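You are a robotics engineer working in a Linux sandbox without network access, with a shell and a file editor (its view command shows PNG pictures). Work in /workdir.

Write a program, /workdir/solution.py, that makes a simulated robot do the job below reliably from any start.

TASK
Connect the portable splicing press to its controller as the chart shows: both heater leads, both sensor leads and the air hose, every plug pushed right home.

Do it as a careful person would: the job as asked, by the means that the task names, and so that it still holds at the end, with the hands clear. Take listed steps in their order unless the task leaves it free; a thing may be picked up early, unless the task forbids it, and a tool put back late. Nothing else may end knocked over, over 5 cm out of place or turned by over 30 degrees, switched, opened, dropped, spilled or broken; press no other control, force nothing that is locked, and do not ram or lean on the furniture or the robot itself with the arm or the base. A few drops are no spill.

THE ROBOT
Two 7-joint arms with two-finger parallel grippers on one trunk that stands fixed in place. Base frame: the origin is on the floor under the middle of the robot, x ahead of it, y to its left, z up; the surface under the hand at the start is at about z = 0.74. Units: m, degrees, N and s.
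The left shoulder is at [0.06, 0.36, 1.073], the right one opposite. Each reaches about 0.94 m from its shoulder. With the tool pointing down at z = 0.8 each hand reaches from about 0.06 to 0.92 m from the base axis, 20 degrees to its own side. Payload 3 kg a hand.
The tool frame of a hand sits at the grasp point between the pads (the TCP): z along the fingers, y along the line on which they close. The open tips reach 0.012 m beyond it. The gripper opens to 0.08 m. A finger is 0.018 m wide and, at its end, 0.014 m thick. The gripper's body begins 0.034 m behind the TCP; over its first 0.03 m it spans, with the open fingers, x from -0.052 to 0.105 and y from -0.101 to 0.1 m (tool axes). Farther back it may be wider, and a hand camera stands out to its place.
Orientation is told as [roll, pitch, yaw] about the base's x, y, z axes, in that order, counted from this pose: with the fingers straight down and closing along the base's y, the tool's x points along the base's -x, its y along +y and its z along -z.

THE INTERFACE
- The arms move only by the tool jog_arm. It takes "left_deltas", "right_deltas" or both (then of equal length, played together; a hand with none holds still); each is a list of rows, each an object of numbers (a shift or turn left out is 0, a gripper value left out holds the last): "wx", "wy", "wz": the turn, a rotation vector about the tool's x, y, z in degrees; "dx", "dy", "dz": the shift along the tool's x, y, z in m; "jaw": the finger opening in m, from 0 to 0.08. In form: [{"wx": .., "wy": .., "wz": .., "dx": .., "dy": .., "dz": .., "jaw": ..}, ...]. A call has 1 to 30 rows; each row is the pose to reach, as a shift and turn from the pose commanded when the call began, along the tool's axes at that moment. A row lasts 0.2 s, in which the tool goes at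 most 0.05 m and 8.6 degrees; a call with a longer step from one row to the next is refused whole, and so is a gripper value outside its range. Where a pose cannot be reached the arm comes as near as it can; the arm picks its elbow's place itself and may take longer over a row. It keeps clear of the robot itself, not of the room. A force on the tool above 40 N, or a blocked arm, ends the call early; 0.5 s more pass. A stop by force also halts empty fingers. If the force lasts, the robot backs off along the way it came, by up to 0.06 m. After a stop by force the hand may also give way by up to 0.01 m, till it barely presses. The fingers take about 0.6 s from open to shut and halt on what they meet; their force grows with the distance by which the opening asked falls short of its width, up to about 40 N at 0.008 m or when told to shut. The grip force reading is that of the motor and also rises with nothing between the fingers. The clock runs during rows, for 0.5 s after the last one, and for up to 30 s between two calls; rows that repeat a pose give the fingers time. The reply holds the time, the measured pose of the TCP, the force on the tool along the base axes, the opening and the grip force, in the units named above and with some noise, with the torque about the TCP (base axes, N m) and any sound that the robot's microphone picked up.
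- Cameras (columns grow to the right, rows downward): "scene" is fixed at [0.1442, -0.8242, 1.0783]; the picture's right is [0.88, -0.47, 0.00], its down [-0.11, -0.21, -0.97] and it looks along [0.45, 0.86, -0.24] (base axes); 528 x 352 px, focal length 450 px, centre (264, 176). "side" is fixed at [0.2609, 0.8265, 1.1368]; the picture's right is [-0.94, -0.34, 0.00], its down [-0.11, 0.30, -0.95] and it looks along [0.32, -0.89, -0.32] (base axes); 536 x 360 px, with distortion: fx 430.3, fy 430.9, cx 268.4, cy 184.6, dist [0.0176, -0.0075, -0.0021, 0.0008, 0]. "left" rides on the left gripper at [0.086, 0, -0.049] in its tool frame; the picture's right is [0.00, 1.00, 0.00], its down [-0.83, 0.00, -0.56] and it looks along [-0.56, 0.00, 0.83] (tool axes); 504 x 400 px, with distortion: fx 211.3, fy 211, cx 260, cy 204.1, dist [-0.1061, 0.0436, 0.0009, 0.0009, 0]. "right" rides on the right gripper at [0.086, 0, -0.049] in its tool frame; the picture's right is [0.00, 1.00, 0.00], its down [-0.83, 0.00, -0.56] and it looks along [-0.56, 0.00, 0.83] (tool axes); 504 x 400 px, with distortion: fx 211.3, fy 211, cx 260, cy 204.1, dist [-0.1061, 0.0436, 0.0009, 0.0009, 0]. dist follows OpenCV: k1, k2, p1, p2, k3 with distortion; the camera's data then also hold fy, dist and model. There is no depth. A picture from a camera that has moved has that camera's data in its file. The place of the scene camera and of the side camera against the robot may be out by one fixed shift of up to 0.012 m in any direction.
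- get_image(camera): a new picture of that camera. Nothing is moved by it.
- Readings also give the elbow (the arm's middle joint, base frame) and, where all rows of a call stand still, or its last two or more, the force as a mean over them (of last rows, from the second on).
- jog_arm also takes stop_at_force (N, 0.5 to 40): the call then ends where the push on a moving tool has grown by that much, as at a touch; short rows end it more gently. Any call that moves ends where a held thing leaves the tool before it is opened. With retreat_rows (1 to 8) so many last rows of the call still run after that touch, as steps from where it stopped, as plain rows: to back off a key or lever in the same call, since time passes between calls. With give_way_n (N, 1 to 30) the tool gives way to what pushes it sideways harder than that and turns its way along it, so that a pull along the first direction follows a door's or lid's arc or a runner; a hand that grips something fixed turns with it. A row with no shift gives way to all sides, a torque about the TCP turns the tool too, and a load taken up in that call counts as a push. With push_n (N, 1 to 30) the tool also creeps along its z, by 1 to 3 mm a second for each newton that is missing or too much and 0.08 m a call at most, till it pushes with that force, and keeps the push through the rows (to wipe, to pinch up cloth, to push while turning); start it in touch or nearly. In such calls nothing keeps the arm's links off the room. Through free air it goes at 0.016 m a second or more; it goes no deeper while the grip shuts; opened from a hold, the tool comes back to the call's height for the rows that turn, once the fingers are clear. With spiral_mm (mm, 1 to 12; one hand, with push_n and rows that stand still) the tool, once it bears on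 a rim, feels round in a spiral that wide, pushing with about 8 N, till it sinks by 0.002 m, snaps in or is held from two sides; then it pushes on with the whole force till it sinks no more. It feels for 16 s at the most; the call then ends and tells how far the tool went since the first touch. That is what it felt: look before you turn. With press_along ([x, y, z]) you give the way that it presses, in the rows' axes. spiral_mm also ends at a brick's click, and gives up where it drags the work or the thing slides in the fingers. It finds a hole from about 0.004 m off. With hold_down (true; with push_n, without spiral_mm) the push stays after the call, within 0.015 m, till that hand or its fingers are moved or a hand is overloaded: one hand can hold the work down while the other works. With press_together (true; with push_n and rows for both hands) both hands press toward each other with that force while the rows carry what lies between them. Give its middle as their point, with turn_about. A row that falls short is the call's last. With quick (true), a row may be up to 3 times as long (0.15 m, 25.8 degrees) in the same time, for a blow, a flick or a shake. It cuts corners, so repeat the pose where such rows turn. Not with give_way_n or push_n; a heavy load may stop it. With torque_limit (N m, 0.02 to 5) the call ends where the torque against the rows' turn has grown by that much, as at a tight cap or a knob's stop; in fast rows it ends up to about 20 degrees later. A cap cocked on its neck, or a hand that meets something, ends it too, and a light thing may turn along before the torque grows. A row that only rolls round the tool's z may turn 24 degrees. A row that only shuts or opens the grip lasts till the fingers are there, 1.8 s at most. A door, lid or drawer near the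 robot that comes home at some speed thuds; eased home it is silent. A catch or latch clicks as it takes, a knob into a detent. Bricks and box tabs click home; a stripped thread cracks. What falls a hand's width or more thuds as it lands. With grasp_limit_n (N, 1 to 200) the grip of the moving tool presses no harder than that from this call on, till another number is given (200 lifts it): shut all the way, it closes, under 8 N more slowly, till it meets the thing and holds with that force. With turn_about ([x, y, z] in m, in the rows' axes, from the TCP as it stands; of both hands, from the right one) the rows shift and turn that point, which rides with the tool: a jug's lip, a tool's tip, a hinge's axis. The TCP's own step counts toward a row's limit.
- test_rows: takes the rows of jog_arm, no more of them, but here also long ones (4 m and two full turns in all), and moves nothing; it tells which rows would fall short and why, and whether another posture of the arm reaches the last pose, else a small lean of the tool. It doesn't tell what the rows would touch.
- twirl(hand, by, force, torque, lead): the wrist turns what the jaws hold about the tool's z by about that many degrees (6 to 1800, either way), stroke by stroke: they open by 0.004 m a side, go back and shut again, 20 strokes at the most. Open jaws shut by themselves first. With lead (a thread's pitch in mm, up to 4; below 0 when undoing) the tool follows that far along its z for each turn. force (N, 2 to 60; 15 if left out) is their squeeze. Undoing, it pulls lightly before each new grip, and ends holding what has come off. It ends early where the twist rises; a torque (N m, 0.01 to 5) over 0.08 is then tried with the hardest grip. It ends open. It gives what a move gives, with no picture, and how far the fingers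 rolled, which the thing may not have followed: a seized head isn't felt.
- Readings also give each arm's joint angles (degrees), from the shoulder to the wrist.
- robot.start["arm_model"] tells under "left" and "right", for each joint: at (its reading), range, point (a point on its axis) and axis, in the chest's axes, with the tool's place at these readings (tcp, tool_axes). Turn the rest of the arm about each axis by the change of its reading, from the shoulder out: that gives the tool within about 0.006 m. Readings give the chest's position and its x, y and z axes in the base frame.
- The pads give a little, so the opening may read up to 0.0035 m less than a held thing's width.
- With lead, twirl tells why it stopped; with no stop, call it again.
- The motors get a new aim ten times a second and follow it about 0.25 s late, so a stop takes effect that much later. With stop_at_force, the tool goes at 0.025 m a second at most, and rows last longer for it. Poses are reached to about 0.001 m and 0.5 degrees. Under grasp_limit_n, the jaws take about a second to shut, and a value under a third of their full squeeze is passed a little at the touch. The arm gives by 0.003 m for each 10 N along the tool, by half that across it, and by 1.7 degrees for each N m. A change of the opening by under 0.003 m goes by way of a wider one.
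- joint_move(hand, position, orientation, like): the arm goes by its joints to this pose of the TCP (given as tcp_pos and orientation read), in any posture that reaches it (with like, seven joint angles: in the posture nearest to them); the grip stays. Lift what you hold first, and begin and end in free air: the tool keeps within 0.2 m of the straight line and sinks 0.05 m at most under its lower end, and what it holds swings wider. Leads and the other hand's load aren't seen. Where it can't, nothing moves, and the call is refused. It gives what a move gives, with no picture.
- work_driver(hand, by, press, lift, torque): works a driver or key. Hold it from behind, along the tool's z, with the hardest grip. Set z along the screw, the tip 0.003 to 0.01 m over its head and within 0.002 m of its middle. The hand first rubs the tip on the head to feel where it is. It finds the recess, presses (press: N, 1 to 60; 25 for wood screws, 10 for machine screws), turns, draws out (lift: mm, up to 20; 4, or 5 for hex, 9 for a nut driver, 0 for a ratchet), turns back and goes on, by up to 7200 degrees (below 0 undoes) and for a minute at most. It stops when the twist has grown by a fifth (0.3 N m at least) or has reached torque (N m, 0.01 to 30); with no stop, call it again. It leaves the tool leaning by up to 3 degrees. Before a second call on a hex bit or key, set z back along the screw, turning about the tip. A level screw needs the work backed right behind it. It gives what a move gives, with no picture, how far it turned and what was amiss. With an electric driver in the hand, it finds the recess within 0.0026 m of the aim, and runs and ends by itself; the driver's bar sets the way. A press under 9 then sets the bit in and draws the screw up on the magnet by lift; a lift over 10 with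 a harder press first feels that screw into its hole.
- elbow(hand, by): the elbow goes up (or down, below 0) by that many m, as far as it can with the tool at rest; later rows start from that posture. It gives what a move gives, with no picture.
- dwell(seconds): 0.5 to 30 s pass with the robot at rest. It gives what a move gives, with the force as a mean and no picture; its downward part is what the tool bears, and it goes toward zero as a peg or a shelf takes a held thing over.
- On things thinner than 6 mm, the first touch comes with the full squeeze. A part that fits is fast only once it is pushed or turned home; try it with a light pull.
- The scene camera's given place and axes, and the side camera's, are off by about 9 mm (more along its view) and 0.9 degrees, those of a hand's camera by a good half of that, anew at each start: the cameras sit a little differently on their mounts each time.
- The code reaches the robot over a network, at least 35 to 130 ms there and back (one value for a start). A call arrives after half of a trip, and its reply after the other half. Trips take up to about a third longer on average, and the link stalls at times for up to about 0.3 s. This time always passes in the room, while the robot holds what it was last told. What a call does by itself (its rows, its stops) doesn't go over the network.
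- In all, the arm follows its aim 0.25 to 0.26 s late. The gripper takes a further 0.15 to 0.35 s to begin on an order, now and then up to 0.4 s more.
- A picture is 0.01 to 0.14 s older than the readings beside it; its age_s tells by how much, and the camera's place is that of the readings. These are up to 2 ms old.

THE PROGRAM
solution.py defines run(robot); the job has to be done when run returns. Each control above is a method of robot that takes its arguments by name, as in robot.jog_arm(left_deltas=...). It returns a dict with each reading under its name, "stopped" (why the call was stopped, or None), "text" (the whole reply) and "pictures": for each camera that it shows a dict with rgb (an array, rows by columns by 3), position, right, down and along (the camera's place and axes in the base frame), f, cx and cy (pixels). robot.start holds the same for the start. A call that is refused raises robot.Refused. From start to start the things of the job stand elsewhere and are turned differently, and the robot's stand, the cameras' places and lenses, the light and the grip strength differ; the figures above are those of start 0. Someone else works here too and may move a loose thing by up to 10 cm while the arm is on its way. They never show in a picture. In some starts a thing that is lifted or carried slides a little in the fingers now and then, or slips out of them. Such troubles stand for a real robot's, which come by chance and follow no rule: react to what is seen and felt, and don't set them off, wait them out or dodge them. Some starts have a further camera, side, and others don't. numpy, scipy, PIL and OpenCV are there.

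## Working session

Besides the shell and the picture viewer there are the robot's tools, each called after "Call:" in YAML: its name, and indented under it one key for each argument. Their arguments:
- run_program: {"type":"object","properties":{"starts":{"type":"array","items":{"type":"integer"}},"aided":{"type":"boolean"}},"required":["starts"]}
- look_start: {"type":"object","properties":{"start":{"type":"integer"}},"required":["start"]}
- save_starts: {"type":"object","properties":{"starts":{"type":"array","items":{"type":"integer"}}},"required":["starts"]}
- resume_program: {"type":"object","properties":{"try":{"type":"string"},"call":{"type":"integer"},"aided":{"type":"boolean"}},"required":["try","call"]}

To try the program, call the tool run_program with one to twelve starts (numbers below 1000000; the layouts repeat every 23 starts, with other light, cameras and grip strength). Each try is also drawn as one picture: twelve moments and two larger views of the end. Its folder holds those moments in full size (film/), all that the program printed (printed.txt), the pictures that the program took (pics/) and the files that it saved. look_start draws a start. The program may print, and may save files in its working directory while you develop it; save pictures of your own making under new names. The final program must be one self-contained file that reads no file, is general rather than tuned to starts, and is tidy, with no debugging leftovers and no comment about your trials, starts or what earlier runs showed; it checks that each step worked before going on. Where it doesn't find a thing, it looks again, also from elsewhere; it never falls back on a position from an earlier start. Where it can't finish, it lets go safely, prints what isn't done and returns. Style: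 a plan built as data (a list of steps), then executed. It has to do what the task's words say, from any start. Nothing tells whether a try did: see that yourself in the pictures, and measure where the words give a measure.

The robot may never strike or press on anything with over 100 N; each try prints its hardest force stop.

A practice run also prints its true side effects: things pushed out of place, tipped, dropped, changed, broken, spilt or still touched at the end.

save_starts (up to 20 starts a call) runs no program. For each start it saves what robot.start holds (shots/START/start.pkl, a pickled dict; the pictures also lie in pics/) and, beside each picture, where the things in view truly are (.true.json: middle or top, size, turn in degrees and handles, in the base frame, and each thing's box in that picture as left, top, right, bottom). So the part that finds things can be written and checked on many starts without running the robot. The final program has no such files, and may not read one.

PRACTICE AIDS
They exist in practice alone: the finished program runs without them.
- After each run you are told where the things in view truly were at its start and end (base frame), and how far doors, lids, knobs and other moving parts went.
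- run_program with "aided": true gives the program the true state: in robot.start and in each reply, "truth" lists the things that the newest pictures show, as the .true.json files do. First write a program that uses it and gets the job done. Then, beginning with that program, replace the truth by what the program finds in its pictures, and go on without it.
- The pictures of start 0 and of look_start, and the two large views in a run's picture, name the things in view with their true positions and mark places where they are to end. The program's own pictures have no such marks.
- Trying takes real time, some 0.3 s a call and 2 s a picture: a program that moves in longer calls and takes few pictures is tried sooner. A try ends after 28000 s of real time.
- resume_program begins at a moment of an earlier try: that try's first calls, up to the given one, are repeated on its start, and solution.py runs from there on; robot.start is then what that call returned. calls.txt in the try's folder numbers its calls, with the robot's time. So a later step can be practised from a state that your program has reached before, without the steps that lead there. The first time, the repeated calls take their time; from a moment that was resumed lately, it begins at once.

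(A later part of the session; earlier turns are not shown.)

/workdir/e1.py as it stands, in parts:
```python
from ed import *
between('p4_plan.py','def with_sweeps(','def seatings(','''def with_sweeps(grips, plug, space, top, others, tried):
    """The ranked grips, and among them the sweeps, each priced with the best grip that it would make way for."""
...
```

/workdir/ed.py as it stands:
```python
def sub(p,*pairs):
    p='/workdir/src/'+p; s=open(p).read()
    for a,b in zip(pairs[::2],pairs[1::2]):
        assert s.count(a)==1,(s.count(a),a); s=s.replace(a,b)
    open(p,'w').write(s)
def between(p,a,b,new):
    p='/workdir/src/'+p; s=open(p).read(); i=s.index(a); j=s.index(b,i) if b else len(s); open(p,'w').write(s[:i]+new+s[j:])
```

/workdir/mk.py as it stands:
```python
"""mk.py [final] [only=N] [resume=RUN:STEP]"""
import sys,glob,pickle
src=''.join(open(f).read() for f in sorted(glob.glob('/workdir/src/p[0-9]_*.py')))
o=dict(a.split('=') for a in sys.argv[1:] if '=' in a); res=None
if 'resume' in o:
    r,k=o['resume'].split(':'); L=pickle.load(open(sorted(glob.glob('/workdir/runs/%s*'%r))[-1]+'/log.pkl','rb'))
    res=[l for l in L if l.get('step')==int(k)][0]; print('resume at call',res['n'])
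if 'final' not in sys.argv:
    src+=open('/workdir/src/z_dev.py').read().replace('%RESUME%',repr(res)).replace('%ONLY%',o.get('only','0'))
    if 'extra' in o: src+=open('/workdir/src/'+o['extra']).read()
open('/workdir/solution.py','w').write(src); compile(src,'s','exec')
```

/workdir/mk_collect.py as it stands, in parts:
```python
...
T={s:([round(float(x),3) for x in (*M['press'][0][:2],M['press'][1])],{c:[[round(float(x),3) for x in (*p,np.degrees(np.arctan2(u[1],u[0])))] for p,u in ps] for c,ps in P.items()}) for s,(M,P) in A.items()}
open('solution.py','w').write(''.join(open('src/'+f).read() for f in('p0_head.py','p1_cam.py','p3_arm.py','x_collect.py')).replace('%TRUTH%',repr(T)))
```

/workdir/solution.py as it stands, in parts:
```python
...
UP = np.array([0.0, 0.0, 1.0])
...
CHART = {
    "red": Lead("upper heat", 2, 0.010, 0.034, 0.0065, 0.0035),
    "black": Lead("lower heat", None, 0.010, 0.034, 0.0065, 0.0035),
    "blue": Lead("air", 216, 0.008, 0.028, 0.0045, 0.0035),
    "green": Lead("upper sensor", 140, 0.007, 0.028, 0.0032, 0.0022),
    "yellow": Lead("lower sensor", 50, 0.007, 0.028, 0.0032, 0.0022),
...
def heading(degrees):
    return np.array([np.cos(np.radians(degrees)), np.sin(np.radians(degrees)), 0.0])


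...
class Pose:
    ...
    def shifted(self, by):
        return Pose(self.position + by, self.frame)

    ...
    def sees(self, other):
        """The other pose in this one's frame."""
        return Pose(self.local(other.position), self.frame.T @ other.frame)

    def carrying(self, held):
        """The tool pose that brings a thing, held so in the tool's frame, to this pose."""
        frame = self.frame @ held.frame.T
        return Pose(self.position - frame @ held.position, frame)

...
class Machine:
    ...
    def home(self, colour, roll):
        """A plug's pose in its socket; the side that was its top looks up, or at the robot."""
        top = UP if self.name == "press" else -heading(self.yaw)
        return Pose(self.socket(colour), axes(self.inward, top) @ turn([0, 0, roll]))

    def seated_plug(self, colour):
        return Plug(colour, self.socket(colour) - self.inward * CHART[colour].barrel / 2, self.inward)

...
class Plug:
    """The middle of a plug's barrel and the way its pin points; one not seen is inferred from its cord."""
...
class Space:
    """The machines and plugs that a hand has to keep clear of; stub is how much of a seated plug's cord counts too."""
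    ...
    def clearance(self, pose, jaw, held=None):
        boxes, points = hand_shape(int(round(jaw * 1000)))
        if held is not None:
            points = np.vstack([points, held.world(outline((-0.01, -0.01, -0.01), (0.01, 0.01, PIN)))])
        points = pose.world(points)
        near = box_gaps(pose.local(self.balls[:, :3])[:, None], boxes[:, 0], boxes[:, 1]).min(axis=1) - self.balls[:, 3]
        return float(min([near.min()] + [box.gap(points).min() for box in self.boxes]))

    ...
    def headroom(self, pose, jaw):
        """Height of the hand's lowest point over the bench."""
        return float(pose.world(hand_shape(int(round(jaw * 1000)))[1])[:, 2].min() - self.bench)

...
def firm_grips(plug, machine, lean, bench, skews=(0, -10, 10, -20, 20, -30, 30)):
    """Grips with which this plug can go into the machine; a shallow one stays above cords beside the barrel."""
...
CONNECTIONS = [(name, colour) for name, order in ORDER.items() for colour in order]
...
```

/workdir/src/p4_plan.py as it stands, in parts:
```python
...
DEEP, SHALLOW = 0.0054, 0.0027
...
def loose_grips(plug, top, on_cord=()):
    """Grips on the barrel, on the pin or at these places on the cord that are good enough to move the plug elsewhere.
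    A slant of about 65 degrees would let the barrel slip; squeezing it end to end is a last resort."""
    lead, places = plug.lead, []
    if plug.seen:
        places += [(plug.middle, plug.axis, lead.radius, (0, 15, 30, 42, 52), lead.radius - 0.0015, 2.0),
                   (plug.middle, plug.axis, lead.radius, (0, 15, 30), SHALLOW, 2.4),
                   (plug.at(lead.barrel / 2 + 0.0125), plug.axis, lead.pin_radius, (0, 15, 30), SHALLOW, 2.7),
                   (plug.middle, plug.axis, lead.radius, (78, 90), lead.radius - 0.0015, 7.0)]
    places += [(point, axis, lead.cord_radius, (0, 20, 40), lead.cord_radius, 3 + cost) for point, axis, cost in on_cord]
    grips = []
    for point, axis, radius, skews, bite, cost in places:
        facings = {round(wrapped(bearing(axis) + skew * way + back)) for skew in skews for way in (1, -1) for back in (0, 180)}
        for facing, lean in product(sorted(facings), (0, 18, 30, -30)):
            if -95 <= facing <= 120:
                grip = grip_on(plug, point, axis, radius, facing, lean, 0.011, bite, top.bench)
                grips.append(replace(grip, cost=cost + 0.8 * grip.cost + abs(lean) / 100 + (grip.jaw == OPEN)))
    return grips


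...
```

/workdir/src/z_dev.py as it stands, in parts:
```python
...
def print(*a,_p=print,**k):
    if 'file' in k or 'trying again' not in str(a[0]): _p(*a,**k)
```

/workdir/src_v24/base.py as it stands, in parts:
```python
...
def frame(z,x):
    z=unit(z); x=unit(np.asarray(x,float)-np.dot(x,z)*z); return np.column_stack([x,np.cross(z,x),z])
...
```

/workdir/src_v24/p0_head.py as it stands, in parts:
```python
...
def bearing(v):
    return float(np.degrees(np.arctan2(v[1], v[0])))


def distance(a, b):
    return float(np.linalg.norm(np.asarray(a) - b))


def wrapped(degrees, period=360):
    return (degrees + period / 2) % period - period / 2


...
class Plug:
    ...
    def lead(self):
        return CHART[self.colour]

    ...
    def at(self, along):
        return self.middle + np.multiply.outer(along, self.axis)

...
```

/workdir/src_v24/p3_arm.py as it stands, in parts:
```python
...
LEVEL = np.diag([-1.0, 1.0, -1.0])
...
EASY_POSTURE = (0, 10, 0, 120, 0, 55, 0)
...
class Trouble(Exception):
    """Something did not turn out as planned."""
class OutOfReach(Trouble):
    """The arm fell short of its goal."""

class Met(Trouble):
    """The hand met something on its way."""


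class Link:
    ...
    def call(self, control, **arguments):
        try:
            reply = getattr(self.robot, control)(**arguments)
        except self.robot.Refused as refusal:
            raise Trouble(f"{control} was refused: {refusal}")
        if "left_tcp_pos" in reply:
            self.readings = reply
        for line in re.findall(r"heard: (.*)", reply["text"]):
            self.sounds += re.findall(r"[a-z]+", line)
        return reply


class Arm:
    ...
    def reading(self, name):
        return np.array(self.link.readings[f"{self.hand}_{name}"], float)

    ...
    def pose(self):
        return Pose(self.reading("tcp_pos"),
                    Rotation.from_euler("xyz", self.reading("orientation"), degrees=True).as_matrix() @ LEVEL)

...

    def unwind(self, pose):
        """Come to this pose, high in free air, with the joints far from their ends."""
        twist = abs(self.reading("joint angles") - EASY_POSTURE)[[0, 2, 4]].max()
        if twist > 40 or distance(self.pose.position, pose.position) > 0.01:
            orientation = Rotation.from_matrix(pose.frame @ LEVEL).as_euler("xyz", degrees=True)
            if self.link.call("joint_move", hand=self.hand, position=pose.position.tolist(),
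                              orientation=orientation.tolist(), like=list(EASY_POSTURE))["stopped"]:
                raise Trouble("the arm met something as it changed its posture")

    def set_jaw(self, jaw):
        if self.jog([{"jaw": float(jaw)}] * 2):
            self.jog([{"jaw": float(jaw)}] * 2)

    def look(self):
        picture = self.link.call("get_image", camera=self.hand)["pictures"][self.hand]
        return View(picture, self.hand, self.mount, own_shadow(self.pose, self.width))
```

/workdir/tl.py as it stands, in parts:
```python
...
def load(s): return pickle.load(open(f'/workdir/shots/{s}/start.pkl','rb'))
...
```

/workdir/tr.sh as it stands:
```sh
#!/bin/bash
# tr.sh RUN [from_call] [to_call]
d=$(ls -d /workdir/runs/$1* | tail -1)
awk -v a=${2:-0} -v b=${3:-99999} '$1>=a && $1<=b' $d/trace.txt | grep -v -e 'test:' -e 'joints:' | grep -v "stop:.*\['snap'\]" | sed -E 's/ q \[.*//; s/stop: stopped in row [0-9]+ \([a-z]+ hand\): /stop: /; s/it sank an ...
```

```bash
cd /workdir && cat src/p2_plug.py
```

```text
# ---------------------------------------------------------------- finding the leads

def disc(radius):
    return cv2.getStructuringElement(cv2.MORPH_ELLIPSE, (2 * int(round(radius)) + 1,) * 2)


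def distance_from(mask, pitch):
    return cv2.distanceTransform((~mask).astype(np.uint8), cv2.DIST_L2, 5) * pitch


class BenchMap:
    """A view redrawn from straight above at the height of the cords, with a mask for each lead.
    Columns run along x, rows along y."""

    def __init__(self, view, middle, size, pitch, bench, obstacles):
        self.view, self.pitch, self.bench = view, pitch, bench
        grid = plane_grid(np.r_[middle[:2], bench + 0.0035], heading(0), heading(90),
                          int(size[0] / pitch), int(size[1] / pitch), pitch)
        self.corner, pixels = grid[0, 0], view.project(grid)
        hidden = np.any([box.hides(view.eye, grid[::2, ::2]) for box in obstacles + view.fingers], axis=0)
        self.seen = view.shows(pixels) & ~np.kron(hidden, np.ones((2, 2), bool))[:len(grid), :grid.shape[1]]
        if self.seen.sum() * pitch ** 2 < 0.002:
            raise Trouble("the bench is out of sight")
        rgb = view.sample(cv2.GaussianBlur(view.rgb.astype(np.float32), (0, 0), 0.4), pixels, cv2.INTER_CUBIC)
        shown = rgb[self.seen][::7]
        white = np.median(shown[shown.min(axis=1) >= np.percentile(shown.min(axis=1), 60)], axis=0)
        hue, saturation, value = cv2.split(cv2.cvtColor(np.maximum(rgb / white, 1e-3), cv2.COLOR_RGB2HSV))
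        light = cv2.morphologyEx(value * self.seen, cv2.MORPH_CLOSE, np.ones((int(0.04 / pitch),) * 2))
        light = np.clip(cv2.blur(light, (int(0.01 / pitch),) * 2), 0.6, 1.05)
        bare = cv2.morphologyEx((self.seen & (saturation < 0.2) & (value > 0.55)).astype(np.uint8), cv2.MORPH_OPEN,
                                np.ones((int(0.012 / pitch),) * 2))
        self.top = np.zeros_like(bare)
        cv2.fillConvexPoly(self.top, cv2.convexHull(cv2.findNonZero(bare)), 1)
        self.top = self.top.astype(bool)
        usable = self.seen & self.top
        self.masks = {colour: usable & (saturation > 0.32) & (value > 0.25) & (abs((hue - lead.hue + 180) % 360 - 180) < 20)
                      for colour, lead in CHART.items() if lead.hue is not None}
        self.dark = usable & (saturation <= 0.32) & (value < 0.6 * light)
        black = cv2.morphologyEx((self.dark & (value < 0.5 * light)).astype(np.uint8), cv2.MORPH_CLOSE, disc(0.0012 / pitch))
        self.masks["black"] = (black > 0) & (distance_from(~self.seen, pitch) > 0.004)
        self.depths = {colour: distance_from(~mask, pitch) for colour, mask in self.masks.items()}

    def cells(self, points):
        """Where points of the room show in the map, as (column, row)."""
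        way = np.asarray(points) - self.view.eye
        flat = self.view.eye + way * ((self.corner[2] - self.view.eye[2]) / np.minimum(way[..., 2:], -1e-3))
        return (flat - self.corner)[..., :2] / self.pitch

    def spots(self, cells, height):
        """The points at this height over the bench that show at these cells."""
        way = self.corner + np.insert(np.asarray(cells, float) * self.pitch, 2, 0, axis=-1) - self.view.eye
        return self.view.eye + way * ((self.bench + height - self.view.eye[2]) / way[..., 2:])

    def read(self, layer, points):
        cells = np.clip(np.round(self.cells(points)).astype(int), 0, np.array(layer.shape[::-1]) - 1)
        return layer[cells[..., 1], cells[..., 0]]

    def silhouette(self, plug):
        cells = self.cells(plug.rims())
        return cells[cv2.convexHull(cells.astype(np.float32), returnPoints=False)[:, 0]]

    def likeness(self, plug):
        """How well a barrel in this place fills its colour's mask and leaves the surroundings empty."""
        hull = self.silhouette(plug)
        first = np.maximum(hull.min(axis=0) - 0.004 / self.pitch, 0).astype(int)
        last = np.maximum(hull.max(axis=0) + 0.004 / self.pitch, 0).astype(int)
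        window = self.masks[plug.colour][first[1]:last[1], first[0]:last[0]]
        if min(window.shape) < 2:
            return 0.0
        drawn = cv2.fillConvexPoly(np.zeros(window.shape, np.uint8), np.round((hull - first) * 16).astype(np.int32), 1, shift=4)
        around = cv2.dilate(drawn, disc(0.004 / self.pitch)) > drawn
        return float(window[drawn > 0].sum() / max(cv2.contourArea(hull.astype(np.float32)), drawn.sum(), 1)
                     - window[around].sum() / max(around.sum(), 1))

    def covers(self, colour):
        """Where a lead of another colour may lie over this one."""
        return np.any([self.masks[other] for other in CHART if other not in (colour, "black")], axis=0)

    def cord_end(self, plug):
        """How much the plug's rear looks like a black boot with a cord behind it; what is covered counts half."""
        fan = np.array([heading(bearing(plug.axis) + 180 + a) for a in range(-40, 41, 4)])
        level = np.r_[plug.tail[:2], (plug.tail[2] + self.corner[2]) / 2]
        boot, cord = plug.tail + np.outer([0.001, 0.003, 0.005], plug.axis), level + np.multiply.outer([0.008, 0.013, 0.018], fan)
        covers = self.covers(plug.colour)
        return float(np.maximum(self.read(self.dark, boot), self.read(covers, boot) / 2).mean()
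                     + np.maximum(self.read(self.masks[plug.colour], cord).max(axis=1), self.read(covers, cord).mean(axis=1) / 2).mean())

    def runs_on(self, plug):
        """Whether the barrel's colour goes on past the pin, as a dark seam in the bench does."""
        ahead = plane_grid(plug.tip + 0.012 * plug.axis, plug.axis, np.cross(UP, plug.axis), 8, 5, 0.003)
        return self.read(self.masks[plug.colour], ahead).mean() > 0.7

    def edge(self, plug):
        """Outline points of the colour's mask near the barrel."""
        contours = cv2.findContours(self.masks[plug.colour].astype(np.uint8), cv2.RETR_LIST, cv2.CHAIN_APPROX_NONE)[0]
        points = np.vstack([np.zeros((0, 1, 2)), *contours])[:, 0]
        points = points[abs(outside(self.silhouette(plug), points)) < 0.004 / self.pitch]
        covered = ~self.seen | self.covers(plug.colour)
        return points[distance_from(covered, self.pitch)[points[:, 1].astype(int), points[:, 0].astype(int)] > 0.0015]

    def plugs(self, colour):
        """Every plug of this colour, the likeliest first."""
        lead, found = CHART[colour], []
        bulk = cv2.GaussianBlur(self.masks[colour].astype(np.float32), (0, 0), 0.9 * lead.radius / self.pitch)
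        peaks = np.argwhere((bulk > 0.45) & (bulk == cv2.dilate(bulk, np.ones((int(0.02 / self.pitch),) * 2))))
        for cell in sorted(peaks, key=lambda cell: -bulk[tuple(cell)])[:6]:
            middle = self.spots(cell[::-1], lead.radius)
            if any(distance(middle, other.middle) < 0.015 for other in found):
                continue
            guesses = [Plug(colour, middle + along * heading(a), heading(a))
                       for a in range(0, 180, 15) for along in (0, -0.005, 0.005)]
            plug = fit_plug([self], max(guesses, key=self.likeness))
            plug = max(plug, replace(plug, axis=-plug.axis), key=self.cord_end)
            if self.likeness(plug) > 0.48 and self.cord_end(plug) > 0.6 and not self.runs_on(plug):
                found.append(plug)
        return sorted(found, key=lambda plug: -self.likeness(plug))

    def trace(self, colour, start, way, length, step=0.01):
        """Points along a cord from start on, setting out on this bearing, as far as it can be followed."""
        points, bends = [np.r_[start[:2], self.corner[2]]], np.arange(-45, 46, 5)
        while len(points) * step <= length:
            fan = np.array([heading(way + bend) for bend in bends])
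            depth = [self.read(self.depths[colour], points[-1] + far * step * fan) for far in (1, 2)]
            best = np.argmax(depth[0] + 0.5 * depth[1] - abs(bends) * 2e-5)
            if depth[0][best] == depth[1][best] == 0:
                break
            way += bends[best]
            points.append(points[-1] + step * fan[best])
        return np.array(points)

    def cord_from(self, plug, length):
        return self.trace(plug.colour, plug.tail, bearing(-plug.axis), length)

    def cords(self, colour):
        """The stretches of this colour's cord that are in view, each as points a centimetre apart."""
        lead, depth = CHART[colour], self.depths[colour]
        cells = np.argwhere((depth > 0.5 * lead.cord_radius) & (depth < lead.cord_radius + 0.0015))[:, ::-1]
        unvisited, lines = self.spots(cells, 0.0035), []
        while len(unvisited):
            patch = unvisited[np.linalg.norm(unvisited - unvisited[len(unvisited) // 2], axis=1) < 0.008]
            way = bearing(np.linalg.svd(patch - patch.mean(axis=0), full_matrices=False)[2][0])
            halves = [self.trace(colour, patch.mean(axis=0), way + back, CORD) for back in (0, 180)]
            halves = [half[:1 + np.argmax(np.r_[self.read(depth, half[1:]) > lead.cord_radius + 0.0025, True])] for half in halves]
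            lines.append(np.vstack([halves[1][::-1], halves[0][1:]]))
            unvisited = unvisited[np.linalg.norm(unvisited[:, None] - lines[-1], axis=2).min(axis=1) > 0.016]
        return [line for line in lines if len(line) > 5]

    def inferred_plugs(self, colour):
        """A plug at each place where this colour's cord thickens or goes out of sight, other than under a lead."""
        lead, found = CHART[colour], []
        covers = distance_from(self.covers(colour), self.pitch)
        for line, way in product(self.cords(colour), (1, -1)):
            before, _, end = line[::way][-3:]
            axis = unit(end - before)
            if self.read(covers, end + np.outer([0.005, 0.012], axis)).min() > 0.003:
                middle = np.r_[end[:2], self.bench + lead.radius] + axis * (BOOT + lead.barrel / 2)
                found.append(Plug(colour, middle, axis, False))
        return found

    def others(self, plug):
        """How high the other leads' cords stand over the bench, cell by cell."""
        own = np.zeros(self.seen.shape, np.uint8)
        cv2.fillConvexPoly(own, np.round(self.silhouette(plug)).astype(np.int32), 1)
        cv2.line(own, *np.round(self.cells([plug.tip, plug.middle])).astype(int).tolist(), 1, int(0.011 / self.pitch))
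        masks = {colour: mask & (own == 0) for colour, mask in self.masks.items()}
        cv2.line(own, *np.round(self.cells([plug.middle, plug.tail])).astype(int).tolist(), 1, int(0.009 / self.pitch))
        solid = cv2.morphologyEx(self.masks["black"].astype(np.uint8), cv2.MORPH_OPEN, disc(0.002 / self.pitch)) > 0
        masks["black"] = solid & (distance_from(own > 0, self.pitch) > 0.0025)
        return np.max([mask * 2 * CHART[colour].cord_radius for colour, mask in masks.items() if colour != plug.colour], axis=0)


def nearest(plugs, to, within):
    return min((plug for plug in plugs if distance(plug.middle, to.middle) < within),
               key=lambda plug: distance(plug.middle, to.middle), default=None)


def outside(hull, points):
    """How far points lie outside a convex outline, below zero inside it."""
    sides = unit(np.roll(hull, -1, axis=0) - hull)
    normals = sides[:, ::-1] * [1, -1]
    return (points @ normals.T - (hull * normals).sum(axis=1)).max(axis=1)


def fit_plug(maps, guess, flat=True):
    """Fit the barrel's outline to the edges in these maps; flat keeps it lying on the bench."""
    def moved(x):
        rise, pitch = (0, 0) if flat else x[3:5]
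        middle = np.r_[guess.middle[:2] + x[:2] / 1000, maps[0].bench + guess.lead.radius + rise / 1000]
        return Plug(guess.colour, middle, unit(heading(bearing(guess.axis) + x[2]) + UP * np.tan(np.radians(pitch))))

    def misses(x, edges):
        plug, rows = moved(x), [x * np.r_[0.01, 0.01, 0.01, 0.05, 0.02, np.ones(len(maps))]]
        for k, (top, edge) in enumerate(zip(maps, edges)):
            pixel = distance(top.view.eye, plug.middle) / top.view.focal[0] / top.pitch
            rows.append(outside(top.silhouette(plug), edge) / pixel - x[5 + k])
        return np.concatenate(rows)

    x = np.zeros(5 + len(maps))
    for scale in (1.0, 0.4) if flat else (3.0, 1.5, 0.5):
        edges = [top.edge(moved(x)) for top in maps]
        x = least_squares(lambda y: misses(y - 100, edges), x + 100, loss="cauchy", f_scale=scale, diff_step=1e-4,
                          max_nfev=25).x - 100
    return moved(x)


def plug_aloft(maps, colour, spots):
    """A plug of this colour that is not lying on the bench, if three maps agree on it at one of these spots."""
    def bulk(top):
        nearness = (top.view.eye[2] - spots[:, 2]) / (top.view.eye[2] - top.corner[2])
        return np.minimum(top.read(top.depths[colour], spots) * nearness / lead.radius, 1.2)

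    def agreement(plug):
        return sorted(top.likeness(plug) for top in maps)[-3:]

    def cord_behind(plug):
        fan = plug.tail - 0.012 * plug.axis + 0.003 * np.array(list(product((-1, 0, 1), repeat=3)))
        return sum(top.read(top.masks[colour], fan).sum() for top in maps)

    lead = CHART[colour]
    scores = np.sort([bulk(top) for top in maps], axis=0)[-3:].prod(axis=0)
    ways = [heading(a) * np.cos(dip) - UP * np.sin(dip) for a in range(0, 360, 30) for dip in np.radians([0, 25, 50, 75])]
    for _ in range(4):
        if scores.max() < 0.15:
            break
        plug = max((Plug(colour, spots[scores.argmax()], way) for way in ways), key=lambda plug: sum(agreement(plug)))
        for step in np.repeat([0.004, 0.002, 0.001], 3):
            nudges = step * np.vstack([np.eye(3), -np.eye(3)])
            plug = max(plug, *(replace(plug, middle=plug.middle + nudge) for nudge in nudges),
                       *(replace(plug, axis=unit(plug.axis + 50 * nudge)) for nudge in nudges), key=lambda plug: sum(agreement(plug)))
        if min(agreement(plug)) > 0.45 and plug.aloft(maps[0].bench):
            return max(plug, replace(plug, axis=-plug.axis), key=cord_behind)
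        scores[np.linalg.norm(spots - plug.middle, axis=1) < 0.035] = 0
    return None
```

```bash
cd /workdir && cat ed.py && python - <<'E'
from ed import *
sub('p4_plan.py','''    lead, places = plug.lead, []
    if plug.seen:
        places += [(plug.middle, plug.axis, lead.radius, (0, 15, 30, 42, 52), lead.radius - 0.0015, 2.0),
                   (plug.middle, plug.axis, lead.radius, (0, 15, 30), SHALLOW, 2.4),
                   (plug.at(lead.barrel / 2 + 0.0125), plug.axis, lead.pin_radius, (0, 15, 30), SHALLOW, 2.7),
                   (plug.middle, plug.axis, lead.radius, (78, 90), lead.radius - 0.0015, 7.0)]
    places += [(point, axis, lead.cord_radius, (0, 20, 40), lead.cord_radius, 3 + cost) for point, axis, cost in on_cord]
    grips = []
    for point, axis, radius, skews, bite, cost in places:
        facings = {round(wrapped(bearing(axis) + skew * way + back)) for skew in skews for way in (1, -1) for back in (0, 180)}
        for facing, lean in product(sorted(facings), (0, 18, 30, -30)):
''','''    lead, places, any_lean = plug.lead, [], (0, 18, 30, -30)
    if plug.seen:
        pin = plug.at(lead.barrel / 2 + 0.0125)
        places += [(plug.middle, plug.axis, lead.radius, (0, 15, 30, 42, 52), any_lean, lead.radius - 0.0015, 2.0),
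                   (plug.middle, plug.axis, lead.radius, (0, 15, 30), any_lean, SHALLOW, 2.4),
                   (pin, plug.axis, lead.pin_radius, (0,), any_lean, SHALLOW, 2.7),
                   (pin, plug.axis, lead.pin_radius, (15, 30), (0,), SHALLOW, 2.7),
                   (plug.middle, plug.axis, lead.radius, (78, 90), any_lean, lead.radius - 0.0015, 7.0)]
    places += [(point, axis, lead.cord_radius, (0, 20, 40), any_lean, lead.cord_radius, 3 + cost)
               for point, axis, cost in on_cord]
    grips = []
    for point, axis, radius, skews, leans, bite, cost in places:
        facings = {round(wrapped(bearing(axis) + skew * way + back)) for skew in skews for way in (1, -1) for back in (0, 180)}
        for facing, lean in product(sorted(facings), leans):
''')
sub('p3_arm.py','''class Met(Trouble):''','''class Refusal(Trouble):
    """The robot would not take a call."""


class Met(Trouble):''','raise Trouble(f"{control} was refused: {refusal}")','raise Refusal(f"{control} was refused: {refusal}")')
between('p3_arm.py','    def unwind(self, pose):','    def set_jaw','''    def unwind(self, pose):
        """Come to this pose, high in free air, with the joints far from their ends if there is a way to that posture."""
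        twisted = abs(self.reading("joint angles") - EASY_POSTURE)[[0, 2, 4]].max() > 40
        astray = distance(self.pose.position, pose.position) > 0.01
        orientation = Rotation.from_matrix(pose.frame @ LEVEL).as_euler("xyz", degrees=True)
        for posture in [{"like": list(EASY_POSTURE)}] * (twisted or astray) + [{}] * astray:
            with suppress(Refusal):
                if self.link.call("joint_move", hand=self.hand, position=pose.position.tolist(),
                                  orientation=orientation.tolist(), **posture)["stopped"]:
                    raise Met("the arm met something as it changed its posture")
                return
        if astray:
            raise OutOfReach("the arm found no way to its goal")

''')
E
sed -n '/def unwind/,/def set_jaw/p' src/p3_arm.py; cat src/p1_cam.py
```

```text
def sub(p,*pairs):
    p='/workdir/src/'+p; s=open(p).read()
    for a,b in zip(pairs[::2],pairs[1::2]):
        assert s.count(a)==1,(s.count(a),a); s=s.replace(a,b)
    open(p,'w').write(s)
def between(p,a,b,new):
    p='/workdir/src/'+p; s=open(p).read(); i=s.index(a); j=s.index(b,i) if b else len(s); open(p,'w').write(s[:i]+new+s[j:])
    def unwind(self, pose):
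        """Come to this pose, high in free air, with the joints far from their ends if there is a way to that posture."""
        twisted = abs(self.reading("joint angles") - EASY_POSTURE)[[0, 2, 4]].max() > 40
        astray = distance(self.pose.position, pose.position) > 0.01
        orientation = Rotation.from_matrix(pose.frame @ LEVEL).as_euler("xyz", degrees=True)
        for posture in [{"like": list(EASY_POSTURE)}] * (twisted or astray) + [{}] * astray:
            with suppress(Refusal):
                if self.link.call("joint_move", hand=self.hand, position=pose.position.tolist(),
                                  orientation=orientation.tolist(), **posture)["stopped"]:
                    raise Met("the arm met something as it changed its posture")
                return
        if astray:
            raise OutOfReach("the arm found no way to its goal")

    def set_jaw(self, jaw):

# ---------------------------------------------------------------- cameras

class View:
    """A hand camera's picture; mount is the correction of its given place (m) and axes (degrees)."""

    def __init__(self, picture, hand, mount, fingers=()):
        self.picture, self.hand, self.fingers, self.rgb = picture, hand, list(fingers), picture["rgb"]
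        given = axes(picture["along"], picture["right"])
        self.eye = np.array(picture["position"], float) + given @ mount[:3]
        self.frame = given @ turn(mount[3:])
        self.focal = np.array([picture["f"], picture.get("fy", picture["f"])], float)
        self.centre = np.array([picture["cx"], picture["cy"]], float)
        self.dist = np.array(picture.get("dist", np.zeros(5)), float)

    def remounted(self, mount):
        return View(self.picture, self.hand, mount, self.fingers)

    def project(self, points):
        """Pixels of points in the base frame; far outside the picture for those behind the lens."""
        c = (np.asarray(points, float) - self.eye) @ self.frame
        depth = np.maximum(c[..., 2], 1e-3)
        x, y = np.clip(c[..., 0] / depth, -4, 4), np.clip(c[..., 1] / depth, -4, 4)
        k1, k2, p1, p2, k3 = self.dist
        r = x * x + y * y
        bounded = np.minimum(r, 3.0)
        gain = 1 + bounded * (k1 + bounded * (k2 + bounded * k3))
        bent = np.stack([x * gain + 2 * p1 * x * y + p2 * (r + 2 * x * x),
                         y * gain + p1 * (r + 2 * y * y) + 2 * p2 * x * y], axis=-1)
        return bent * self.focal + self.centre

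    def rays(self, pixels):
        matrix = np.array([[self.focal[0], 0, self.centre[0]], [0, self.focal[1], self.centre[1]], [0, 0, 1]])
        flat = cv2.undistortPointsIter(np.asarray(pixels, float).reshape(-1, 1, 2), matrix, self.dist, None, None,
                                       (cv2.TERM_CRITERIA_COUNT, 30, 0)).reshape(-1, 2)
        return unit(np.c_[flat, np.ones(len(flat))] @ self.frame.T)

    def at_height(self, pixels, z):
        rays = self.rays(pixels)
        return self.eye + rays * ((z - self.eye[2]) / np.minimum(rays[:, 2], -1e-3))[:, None]

    def sample(self, image, pixels, blend=cv2.INTER_LINEAR):
        pixels = pixels.astype(np.float32)
        return cv2.remap(image, pixels[..., 0], pixels[..., 1], blend)

    def shows(self, pixels, border=3):
        height, width = self.rgb.shape[:2]
        return ((pixels >= border) & (pixels < [width - border, height - border])).all(axis=-1)


def plane_grid(middle, across, down, columns, rows, pitch):
    a, b = np.meshgrid((np.arange(columns) - (columns - 1) / 2) * pitch, (np.arange(rows) - (rows - 1) / 2) * pitch)
    return middle + a[..., None] * across + b[..., None] * down


# ---------------------------------------------------------------- finding the machines

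def socket_template(name, colour, pitch, blur):
    """A socket on its panel: dark hole, bright ring, grey flange with four bright screws. The blur is a
    covariance in the panel's plane."""
    half, fine = int(0.014 / pitch), 3
    line = np.arange(-(half + 6) * fine, (half + 6) * fine + 1) * pitch / fine
    x, y = np.meshgrid(line, line)
    r = np.hypot(x, y)
    face = np.where(r < CHART[colour].pin_radius + 0.0002, 0.1, np.where(r < 0.0097, 1.0, 0.42))
    face[np.hypot(abs(x) - 0.0103, abs(y) - 0.0103) < 0.0012] = 0.9
    face[np.maximum(abs(x), abs(y)) > 0.013] = 1.05 if name == "controller" else 0.3 if colour == "blue" else 0.8
    u, v = np.meshgrid(*[2 * np.pi * np.fft.fftfreq(len(line), pitch / fine)] * 2)
    spread = blur + np.eye(2) * pitch ** 2 / 12
    soft = np.fft.ifft2(np.fft.fft2(face) * np.exp(-(spread[0, 0] * u * u + 2 * spread[0, 1] * u * v + spread[1, 1] * v * v) / 2))
    return soft.real[6 * fine:-6 * fine:fine, 6 * fine:-6 * fine:fine].astype(np.float32)


def match_socket(view, machine, colour, reach):
    """Pixel and match score of one socket, searched within reach of where it should be."""
    pitch, middle = 0.0007, machine.socket(colour)
    if not view.shows(view.project(middle), 8):
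        return None, 0.0
    across, down = machine.face_axes()
    scale = (view.project(middle + 0.001 * np.array([across, down])) - view.project(middle)) / 0.001
    template = socket_template(machine.name, colour, pitch, 0.8 ** 2 * np.linalg.inv(scale @ scale.T + np.eye(2)))
    size = len(template) + 2 * int(reach / pitch)
    grid = plane_grid(middle, across, down, size, size, pitch)
    patch = view.sample(view.rgb, view.project(grid), cv2.INTER_CUBIC).astype(np.float32).mean(axis=2)
    scores = cv2.matchTemplate(patch, template, cv2.TM_CCOEFF_NORMED)
    j, i = np.unravel_index(scores.argmax(), scores.shape)
    if min(i, j) == 0 or max(i, j) == len(scores) - 1:
        return None, 0.0

    def summit(before, top, after):
        return 0.5 * (before - after) / min(before - 2 * top + after, -1e-9) - (len(scores) - 1) / 2

    shift = (i + summit(*scores[j, i - 1:i + 2])) * across + (j + summit(*scores[j - 1:j + 2, i])) * down
    return view.project(middle + pitch * shift), float(scores[j, i])


def match_sockets(view, machine, reach, least=0.75, colours=CHART):
    """The sockets that show clearly, as {colour: pixel}."""
    found = {colour: match_socket(view, machine, colour, reach) for colour in colours}
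    return {colour: pixel for colour, (pixel, score) in found.items() if score > least}


def socket_candidates(view, name, bench):
    """Pixels of everything that looks like a socket of this machine, with match scores."""
    pitch, grey, found = 0.0013, view.rgb.astype(np.float32).mean(axis=2), []
    if name == "press":
        planes = [(np.array([x, view.eye[1], bench + 0.09]), np.cross(UP, heading(yaw)), UP, 700, 260)
                  for x in np.arange(0.56, 0.9, 0.07) for yaw in (-14, 0, 14) if x > view.eye[0] + 0.06]
    else:
        planes = [(np.array([0.75, view.eye[1], bench + 0.061]), heading(90), heading(0), 700, 400)]
    templates = [socket_template(name, colour, pitch, np.diag([0.0012, 0.0018]) ** 2) for colour in ("red", "blue", "green")]
    for middle, across, down, columns, rows in planes:
        pixels = view.project(plane_grid(middle, across, down, columns, rows, pitch))
        flat = view.sample(grey, pixels)
        flat += np.random.default_rng(0).normal(0, 2, flat.shape).astype(np.float32)
        scores = np.max([cv2.matchTemplate(flat, template, cv2.TM_CCOEFF_NORMED) for template in templates], axis=0)
        half = (rows - len(scores)) // 2
        for j, i in np.argwhere((scores > 0.5) & (scores == cv2.dilate(scores, np.ones((9, 9))))):
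            found.append((float(scores[j, i]), pixels[j + half, i + half]))
    kept = []
    for score, pixel in sorted(found, key=lambda f: -f[0]):
        if len(kept) < 30 and all(distance(pixel, other) > 4 for _, other in kept):
            kept.append((score, pixel))
    return np.array([k[0] for k in kept]), np.array([k[1] for k in kept])


def place_machine(view, guess, pixels, free_height):
    """The machine's place that best explains these socket pixels, and the worst miss in pixels."""
    def moved(x):
        return Machine(guess.name, guess.origin + np.r_[x[:2], x[3] * free_height] / 1000, guess.yaw + x[2])

    def misses(x):
        return np.concatenate([view.project(moved(x).socket(c)) - p for c, p in pixels.items()] + [x * 0.003])

    fit = least_squares(misses, np.zeros(4), diff_step=None)
    return moved(fit.x), float(abs(fit.fun[:-4]).max())


def find_machine(view, name, bench, needed=5, free_height=True):
    """Search a whole picture for the machine's pattern of sockets."""
    scores, pixels = socket_candidates(view, name, bench)
    if len(scores) < needed:
        return None
    layout = np.array(list(SOCKETS[name].values()), float)
    spots = [view.at_height(pixels, bench + z) for z in layout[:, 2]]
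    guesses = []
    for i, j in ((0, 4), (0, 3), (1, 4), (1, 3), (0, 2), (2, 4), (0, 1), (1, 2), (2, 3), (3, 4)):
        span = spots[i][:, None] - spots[j][None]
        length = layout[i, 1] - layout[j, 1]
        fits = (abs(np.linalg.norm(span[..., :2], axis=2) - length) < 0.008 + 0.07 * length) & (span[..., 1] > 0.7 * length)
        for a, b in np.argwhere(fits):
            yaw = bearing(span[a, b]) - 90
            origin = (spots[i][a] + spots[j][b]) / 2 - turn(UP * yaw) @ (layout[i] + layout[j]) / 2
            guess = Machine(name, origin, yaw)
            apart = np.linalg.norm(view.project(guess.pose.world(layout))[:, None] - pixels, axis=2)
            guesses.append(((scores * np.exp(-(apart / 5) ** 2)).max(axis=1).sum(), guess))
    best, best_score = None, 0.0
    for _, machine in sorted(guesses, key=lambda g: -g[0])[:8]:
        for reach in (0.012, 0.004):
            seen = match_sockets(view, machine, reach)
            if len(seen) < 2:
                break
            machine, miss = place_machine(view, machine, seen, free_height)
        if len(seen) >= needed and miss < 1.5 and abs(machine.origin[2] - bench) < 0.04:
            score = sum(match_socket(view, machine, colour, 0.003)[1] for colour in seen)
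            if score > best_score:
                best, best_score = machine, score
    return best


def calibrate(sightings, machines):
    """Fit both camera mounts, the bench height and the machines' places to all socket sightings."""
    hands, names = ("left", "right"), list(machines)

    def unpack(x):
        mounts = {hand: x[6 * k:6 * k + 6] * [1e-3, 1e-3, 1e-3, 0.1, 0.1, 0.1] for k, hand in enumerate(hands)}
        placed = {}
        for k, name in enumerate(names):
            dx, dy, yaw = x[13 + 3 * k:16 + 3 * k]
            origin = np.r_[machines[name].origin[:2] + [dx / 1000, dy / 1000], BENCH_Z + x[12] / 1000]
            placed[name] = Machine(name, origin, machines[name].yaw + yaw)
        return mounts, placed

    def misses(x):
        mounts, placed = unpack(x)
        rows = [x[:13] * 0.015, x[13:] * 1e-4]
        for view, name, pixels in sightings:
            seen = view.remounted(mounts[view.hand]).project([placed[name].socket(c) for c in pixels])
            rows.append((seen - list(pixels.values())).ravel())
        return np.concatenate(rows)

    fit = least_squares(misses, np.zeros(13 + 3 * len(names)), loss="soft_l1", f_scale=0.4)
    return *unpack(fit.x), float(np.median(abs(fit.fun[len(fit.x):])))
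```

```bash
cd /workdir && grep -H "pops" runs/*/printed.txt | grep -v "pops 0" | cut -c1-100; echo; grep -H "pop" runs/*/trace.txt | cut -c1-220 | head -20; echo; cat runs/0*/trace.txt | grep -o "\['[a-z ,']*[^]]*\]" | sort | uniq -c | sort -rn | head; ls runs | wc -l
```

```text
runs/016_start32/printed.txt:seated 8 pops 1 real 605
runs/022_start85/printed.txt:seated 10 pops 1 real 2727

runs/016_start32/trace.txt: 312  457.0    stop: None ['pop'] [0.6185, -0.0567, 0.7868] [0.0, -0.2, -0.1]
runs/022_start85/trace.txt: 454  729.1    stop: None ['pop'] [0.5889, -0.0821, 0.9979] [7.4, 1.3, -6.4]

    602 ['snap']
      9 ['thud']
      2 ['pop']
      1 ['thud, thud, thud']
99
```

```bash
cd /workdir && ./tr.sh 022_start85 440 640 | cut -c1-170 | grep -v "lifted\|mouth\|lined" | head -60;  grep -H "thud" runs/*/trace.txt | cut -c1-200; grep -n "heard" src/p3_arm.py
```

```text
443 stop: touch [] [0.6071,-0.0015,0.867] [4.6,1.0,-1.1]
443 TROUBLE travel the hand met something on its way
446 stop: the force on the tool passed its limit at 49 N (the readings are from after the [] [0.5989,-0.0553,0.9679] [4.1,5.1,-5.1]
446 TROUBLE travel the hand met something on its way
448 stop: touch [] [0.5981,-0.0532,0.9743] [6.2,7.2,-7.2]
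449 stop: the force on the tool passed its limit at 49 N (the readings are from after the [] [0.5967,-0.0669,0.9669] [7.2,9.5,-9.1]
449 TROUBLE travel the hand met something on its way
451 stop: touch [] [0.5941,-0.0633,0.9753] [6.3,9.2,-9.5]
452 stop: the force on the tool passed its limit at 48 N (the readings are from after the [] [0.5935,-0.0801,0.9692] [7.9,9.0,-8.1]
452 TROUBLE travel the hand met something on its way
454 stop: None ['pop'] [0.5889,-0.0821,0.9979] [7.4,1.3,-6.4]
456 MOVED controller [-15.2,-0.9,0.0] 7.2
463 grip black [0.584,-0.316] -86 firm r10.0 t5 face 94 skew 0 lean -39 jaw 33 cost 0.0 [(90,0)]
469 picked firm=True w 18.4 [10.2,0.3,20.5]
477 insert True [-0.6,0.9,-1.7] w 18.6
479 STEP 11 connect controller blue
491 grip yellow [0.712,0.015] -32 r7.0 t2 face -2 skew 30 lean 30 jaw 44 cost 3.3 [(90,0)]
496 stop: touch [] [0.709,0.015,0.76] [-0.1,0.1,3.2]
498 stop: the held thing left the tool; the commanded pose is now the measured one [] [0.7077,0.0137,0.7713] [-1.2,0.1,0.3]
498 TROUBLE pick the fingers missed the yellow plug
509 grip blue [0.699,-0.25] -58 r8.0 t2 face -16 skew 42 lean 30 jaw 58 cost 3.6 [(90,0)]
514 picked firm=False w 14.5 [-13.4,4.6,17.3]
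519 stop: touch [] [0.585,-0.2135,0.7629] [0.1,-1.4,-1.0]
521 laid [0.585,-0.212] face -92
531 grip blue [0.589,-0.246] -82 firm r8.0 t3 face 88 skew -10 lean -39 jaw 34 cost 0.1 [(90,0)]
538 picked firm=True w 14.3 [10.4,0.1,21.0]
544 insert True [-0.3,1.1,-2.4] w 14.5
546 STEP 12 connect controller green
564 grip green [0.432,0.126] 168 UNSEEN r2.2 t1 face -15 skew -3 lean 0 jaw 15 cost 3.5 []
571 TROUBLE pick the fingers missed the green plug
584 TROUBLE close_look the green plug is not where it was
595 grip green [0.63,-0.263] -47 firm r7.0 t2 face 123 skew -10 lean -39 jaw 32 cost 1.0 [(90,0)]
600 picked firm=True w 12.6 [11.3,0.1,21.0]
609 insert True [-0.4,0.9,-0.6] w 12.6
611 STEP 13 connect controller yellow
619 stop: the force on the tool passed its limit at 43 N (the readings are from after th [] [0.6592,0.1279,0.8944] [-8.2,3.2,-0.1]
619 TROUBLE travel the hand met something on its way
628 stop: the force on the tool passed its limit at 46 N (the readings are from after th [] [0.6564,0.1355,0.8903] [-5.5,5.8,-1.8]
628 TROUBLE travel the hand met something on its way
637 stop: the force on the tool passed its limit at 49 N (the readings are from after th [] [0.6572,0.1348,0.893] [-5.7,3.8,-0.7]
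637 TROUBLE travel the hand met something on its way
runs/011_start28/trace.txt: 105  196.1    stop: None ['thud, thud, thud'] [0.4545, 0.511, 0.7841] [-0.4, -0.8, -0.5]
runs/012_start10/trace.txt: 440  505.6    stop: None ['thud'] [0.5733, -0.1194, 0.9827] [-0.6, -0.3, 1.0]
runs/015_start62/trace.txt:  67   95.2    stop: None ['thud'] [0.6295, -0.2418, 0.981] [0.4, 0.9, 0.6]
runs/015_start62/trace.txt: 652  971.2    stop: None ['thud'] [0.6042, -0.1056, 0.9812] [0.1, 0.1, -0.7]
runs/015_start62/trace.txt: 819 1195.3    stop: stopped in row 17 (right hand): the held thing left the tool; the commanded pose is now the measured one ['thud'] [0.7437, -0.0918, 0.8661] [0.8, -1.5, 
runs/015_start62/trace.txt: 865 1262.0    stop: stopped in row 2 (right hand): the held thing left the tool; the commanded pose is now the measured one ['thud'] [0.7542, -0.0847, 0.8693] [1.1, -0.5, -
runs/015_start62/trace.txt: 889 1296.0    stop: stopped in row 2 (right hand): the held thing left the tool; the commanded pose is now the measured one ['thud'] [0.7509, -0.075, 0.8667] [-0.1, -0.6, -
runs/017_start27/trace.txt: 352  563.9    stop: None ['thud'] [0.6316, -0.194, 0.9814] [-0.9, -0.2, -0.1]
runs/017_start45/trace.txt: 338  522.1    stop: None ['thud'] [0.6561, -0.2783, 0.9813] [-0.1, -0.2, -0.4]
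runs/022_start76/trace.txt: 325  563.1    stop: None ['thud'] [0.6327, -0.2542, 0.981] [1.2, -0.1, -0.3]
81:    """The robot's controls, its latest readings and everything it has heard."""
93:        for line in re.findall(r"heard: (.*)", reply["text"]):
```

```bash
cd /workdir && ./tr.sh 022_start85 640 2000 | cut -c1-150 | grep -v "lifted\|mouth\|lined" | tail -22; python - <<'E'
import pickle
L=pickle.load(open('runs/022_start85/log.pkl','rb'))
last={}
for l in L:
    if l.get('truth') and 440<l['n']:
        for t in l['truth']:
            if 'plug' in t['name'] and t['centre'][2]>0.775: 
                k=(t['name'][:6],t['centre'][1]>0.05)
                v=(round(t['centre'][0],3),round(t['centre'][1],3),round(t['centre'][2],3),t['tilt'])
                if k not in last or max(abs(a-b) for a,b in zip(v[:3],last[k][:3]))>0.002: print(l['n'],k,v)
                last[k]=v
E
```

```text
646 stop: the force on the tool passed its limit at 48 N (the readings are from after th [] [0.6568,0.1349,0.8921] [-5.1,6.1,-1.2]
646 TROUBLE travel the hand met something on its way
660 grip yellow [0.689,0.138] 8 r2.2 t1 face 12 skew 4 lean 0 jaw 16 cost 3.5 [(90,0)]
662 stop: touch [] [0.6316,0.1332,0.7561] [-0.5,-1.4,1.6]
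664 TROUBLE pick the fingers missed the yellow plug
678 grip yellow [0.701,0.14] -4 r2.2 t1 face 32 skew 36 lean 0 jaw 26 cost 4.5 [(90,0)]
684 picked firm=False w 2.5 [-78.7,-0.1,10.7]
690 laid [0.583,-0.075] face -92
704 grip yellow [0.571,-0.028] 126 firm r7.0 t2 face -34 skew 20 lean -39 jaw 38 cost 0.2 [(71,4)]
711 picked firm=True w 12.6 [10.8,-0.7,21.9]
719 stop: SANK [] [0.7675,-0.2294,0.8255] [1.0,-0.1,0.8]
720 jam up/lat/fwd [1.0,0.0,-2.0] tilt 1
724 jam up/lat/fwd [1.0,0.0,-2.0] tilt 1
730 insert True [-1.4,2.0,2.2] w 12.5
732 STEP 14 inspect controller
735 seated 10
735 STEP 15 inspect press
738 seated 10
738 STEP 26 park left
739 STEP 27 park right
740 END
456 ('red he', False) (0.78, -0.023, 0.82, 10)
456 ('black ', True) (0.72, 0.218, 0.785, 89)
456 ('blue a', True) (0.74, 0.168, 0.88, 90)
456 ('green ', True) (0.757, 0.115, 0.84, 90)
456 ('yellow', True) (0.771, 0.068, 0.785, 89)
456 ('yellow', False) (0.814, -0.041, 0.809, 90)
462 ('red he', False) (0.783, -0.023, 0.821, 4)
470 ('black ', False) (0.585, -0.318, 0.778, 90)
476 ('red he', False) (0.786, -0.022, 0.821, 4)
476 ('black ', False) (0.781, -0.074, 0.835, 1)
482 ('black ', False) (0.782, -0.074, 0.818, 2)
539 ('blue a', False) (0.589, -0.25, 0.776, 90)
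543 ('blue a', False) (0.78, -0.126, 0.83, 1)
549 ('blue a', False) (0.781, -0.126, 0.815, 1)
575 ('green ', False) (0.541, -0.113, 0.782, 23)
608 ('green ', False) (0.778, -0.177, 0.832, 1)
614 ('green ', False) (0.779, -0.178, 0.815, 1)
718 ('yellow', False) (0.775, -0.229, 0.834, 1)
720 ('yellow', False) (0.777, -0.23, 0.818, 1)
729 ('yellow', False) (0.775, -0.229, 0.834, 2)
735 ('red he', False) (0.78, -0.026, 0.821, 2)
735 ('black ', False) (0.778, -0.077, 0.818, 1)
735 ('blue a', False) (0.775, -0.129, 0.815, 1)
735 ('green ', False) (0.771, -0.181, 0.816, 2)
735 ('yellow', False) (0.769, -0.233, 0.815, 2)
```

```bash
cd /workdir && python mk.py final && cat > t_re.py <<'E'
from solution import *
ms={'press':Machine('press',np.array([0.76,0.17,0.74]),10),'controller':Machine('controller',np.array([0.77,-0.13,0.74]),0)}
for name,colour in CONNECTIONS:
    m=ms[name]
    sp=Space(list(ms.values()),[ms[n].seated_plug(c) for n,c in CONNECTIONS if (n,c)!=(name,colour)])
    out=[]
    for lean in ((30,45,60) if name=='press' else (-39,-31)):
        plug = Plug(colour, UP * (sp.bench + CHART[colour].radius), heading(0))
        g=firm_grips(plug,m,lean,sp.bench)[0]; held=g.pose.sees(g.aligned.pose)
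        best=[]
        for roll in range(-90,91,5):
            p=m.home(colour,roll).carrying(held); jaw=2*CHART[colour].radius+0.008
            gap=min(min(sp.clearance(p.shifted(-b*p.frame[:,2]),jaw) for b in (0,0.02,0.04)),sp.headroom(p,jaw))
            best.append((round(gap*1e3,1),roll))
        out.append((lean,max(best),max(b for b in best if abs(b[1])<=45),[b for b in best if b[1]==0]))
    print(name,colour,out)
E
python t_re.py
```

```text
press yellow [(30, (-6.8, -20), (-6.8, -20), [(-13.6, 0)]), (45, (7.8, -15), (7.8, -15), [(0.0, 0)]), (60, (-9.1, -35), (-9.1, -35), [(-11.2, 0)])]
press green [(30, (9.2, 15), (9.2, 15), [(-4.0, 0)]), (45, (13.5, 25), (13.5, 25), [(0.2, 0)]), (60, (16.6, 15), (16.6, 15), [(9.6, 0)])]
press black [(30, (-5.8, 15), (-5.8, 15), [(-16.5, 0)]), (45, (8.6, 30), (8.6, 30), [(-2.4, 0)]), (60, (-9.1, 35), (-9.1, 35), [(-11.2, 0)])]
press blue [(30, (11.6, 50), (11.6, 45), [(11.6, 0)]), (45, (13.5, 50), (13.5, 45), [(13.5, 0)]), (60, (18.6, 50), (18.6, 45), [(18.6, 0)])]
press red [(30, (14.2, -65), (13.0, -10), [(-0.4, 0)]), (45, (16.1, 45), (16.1, 45), [(3.1, 0)]), (60, (21.2, 55), (21.2, 45), [(12.7, 0)])]
controller red [(-39, (7.9, 10), (7.9, 10), [(7.9, 0)]), (-31, (7.1, 15), (7.1, 15), [(7.1, 0)])]
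controller black [(-39, (7.9, 10), (7.9, 10), [(7.9, 0)]), (-31, (7.1, 15), (7.1, 15), [(7.1, 0)])]
controller blue [(-39, (7.9, 10), (7.9, 10), [(7.9, 0)]), (-31, (7.1, 10), (7.1, 10), [(7.1, 0)])]
controller green [(-39, (7.9, 10), (7.9, 10), [(7.9, 0)]), (-31, (7.1, 10), (7.1, 10), [(7.1, 0)])]
controller yellow [(-39, (7.9, 10), (7.9, 10), [(7.9, 0)]), (-31, (7.1, 10), (7.1, 10), [(7.1, 0)])]
```

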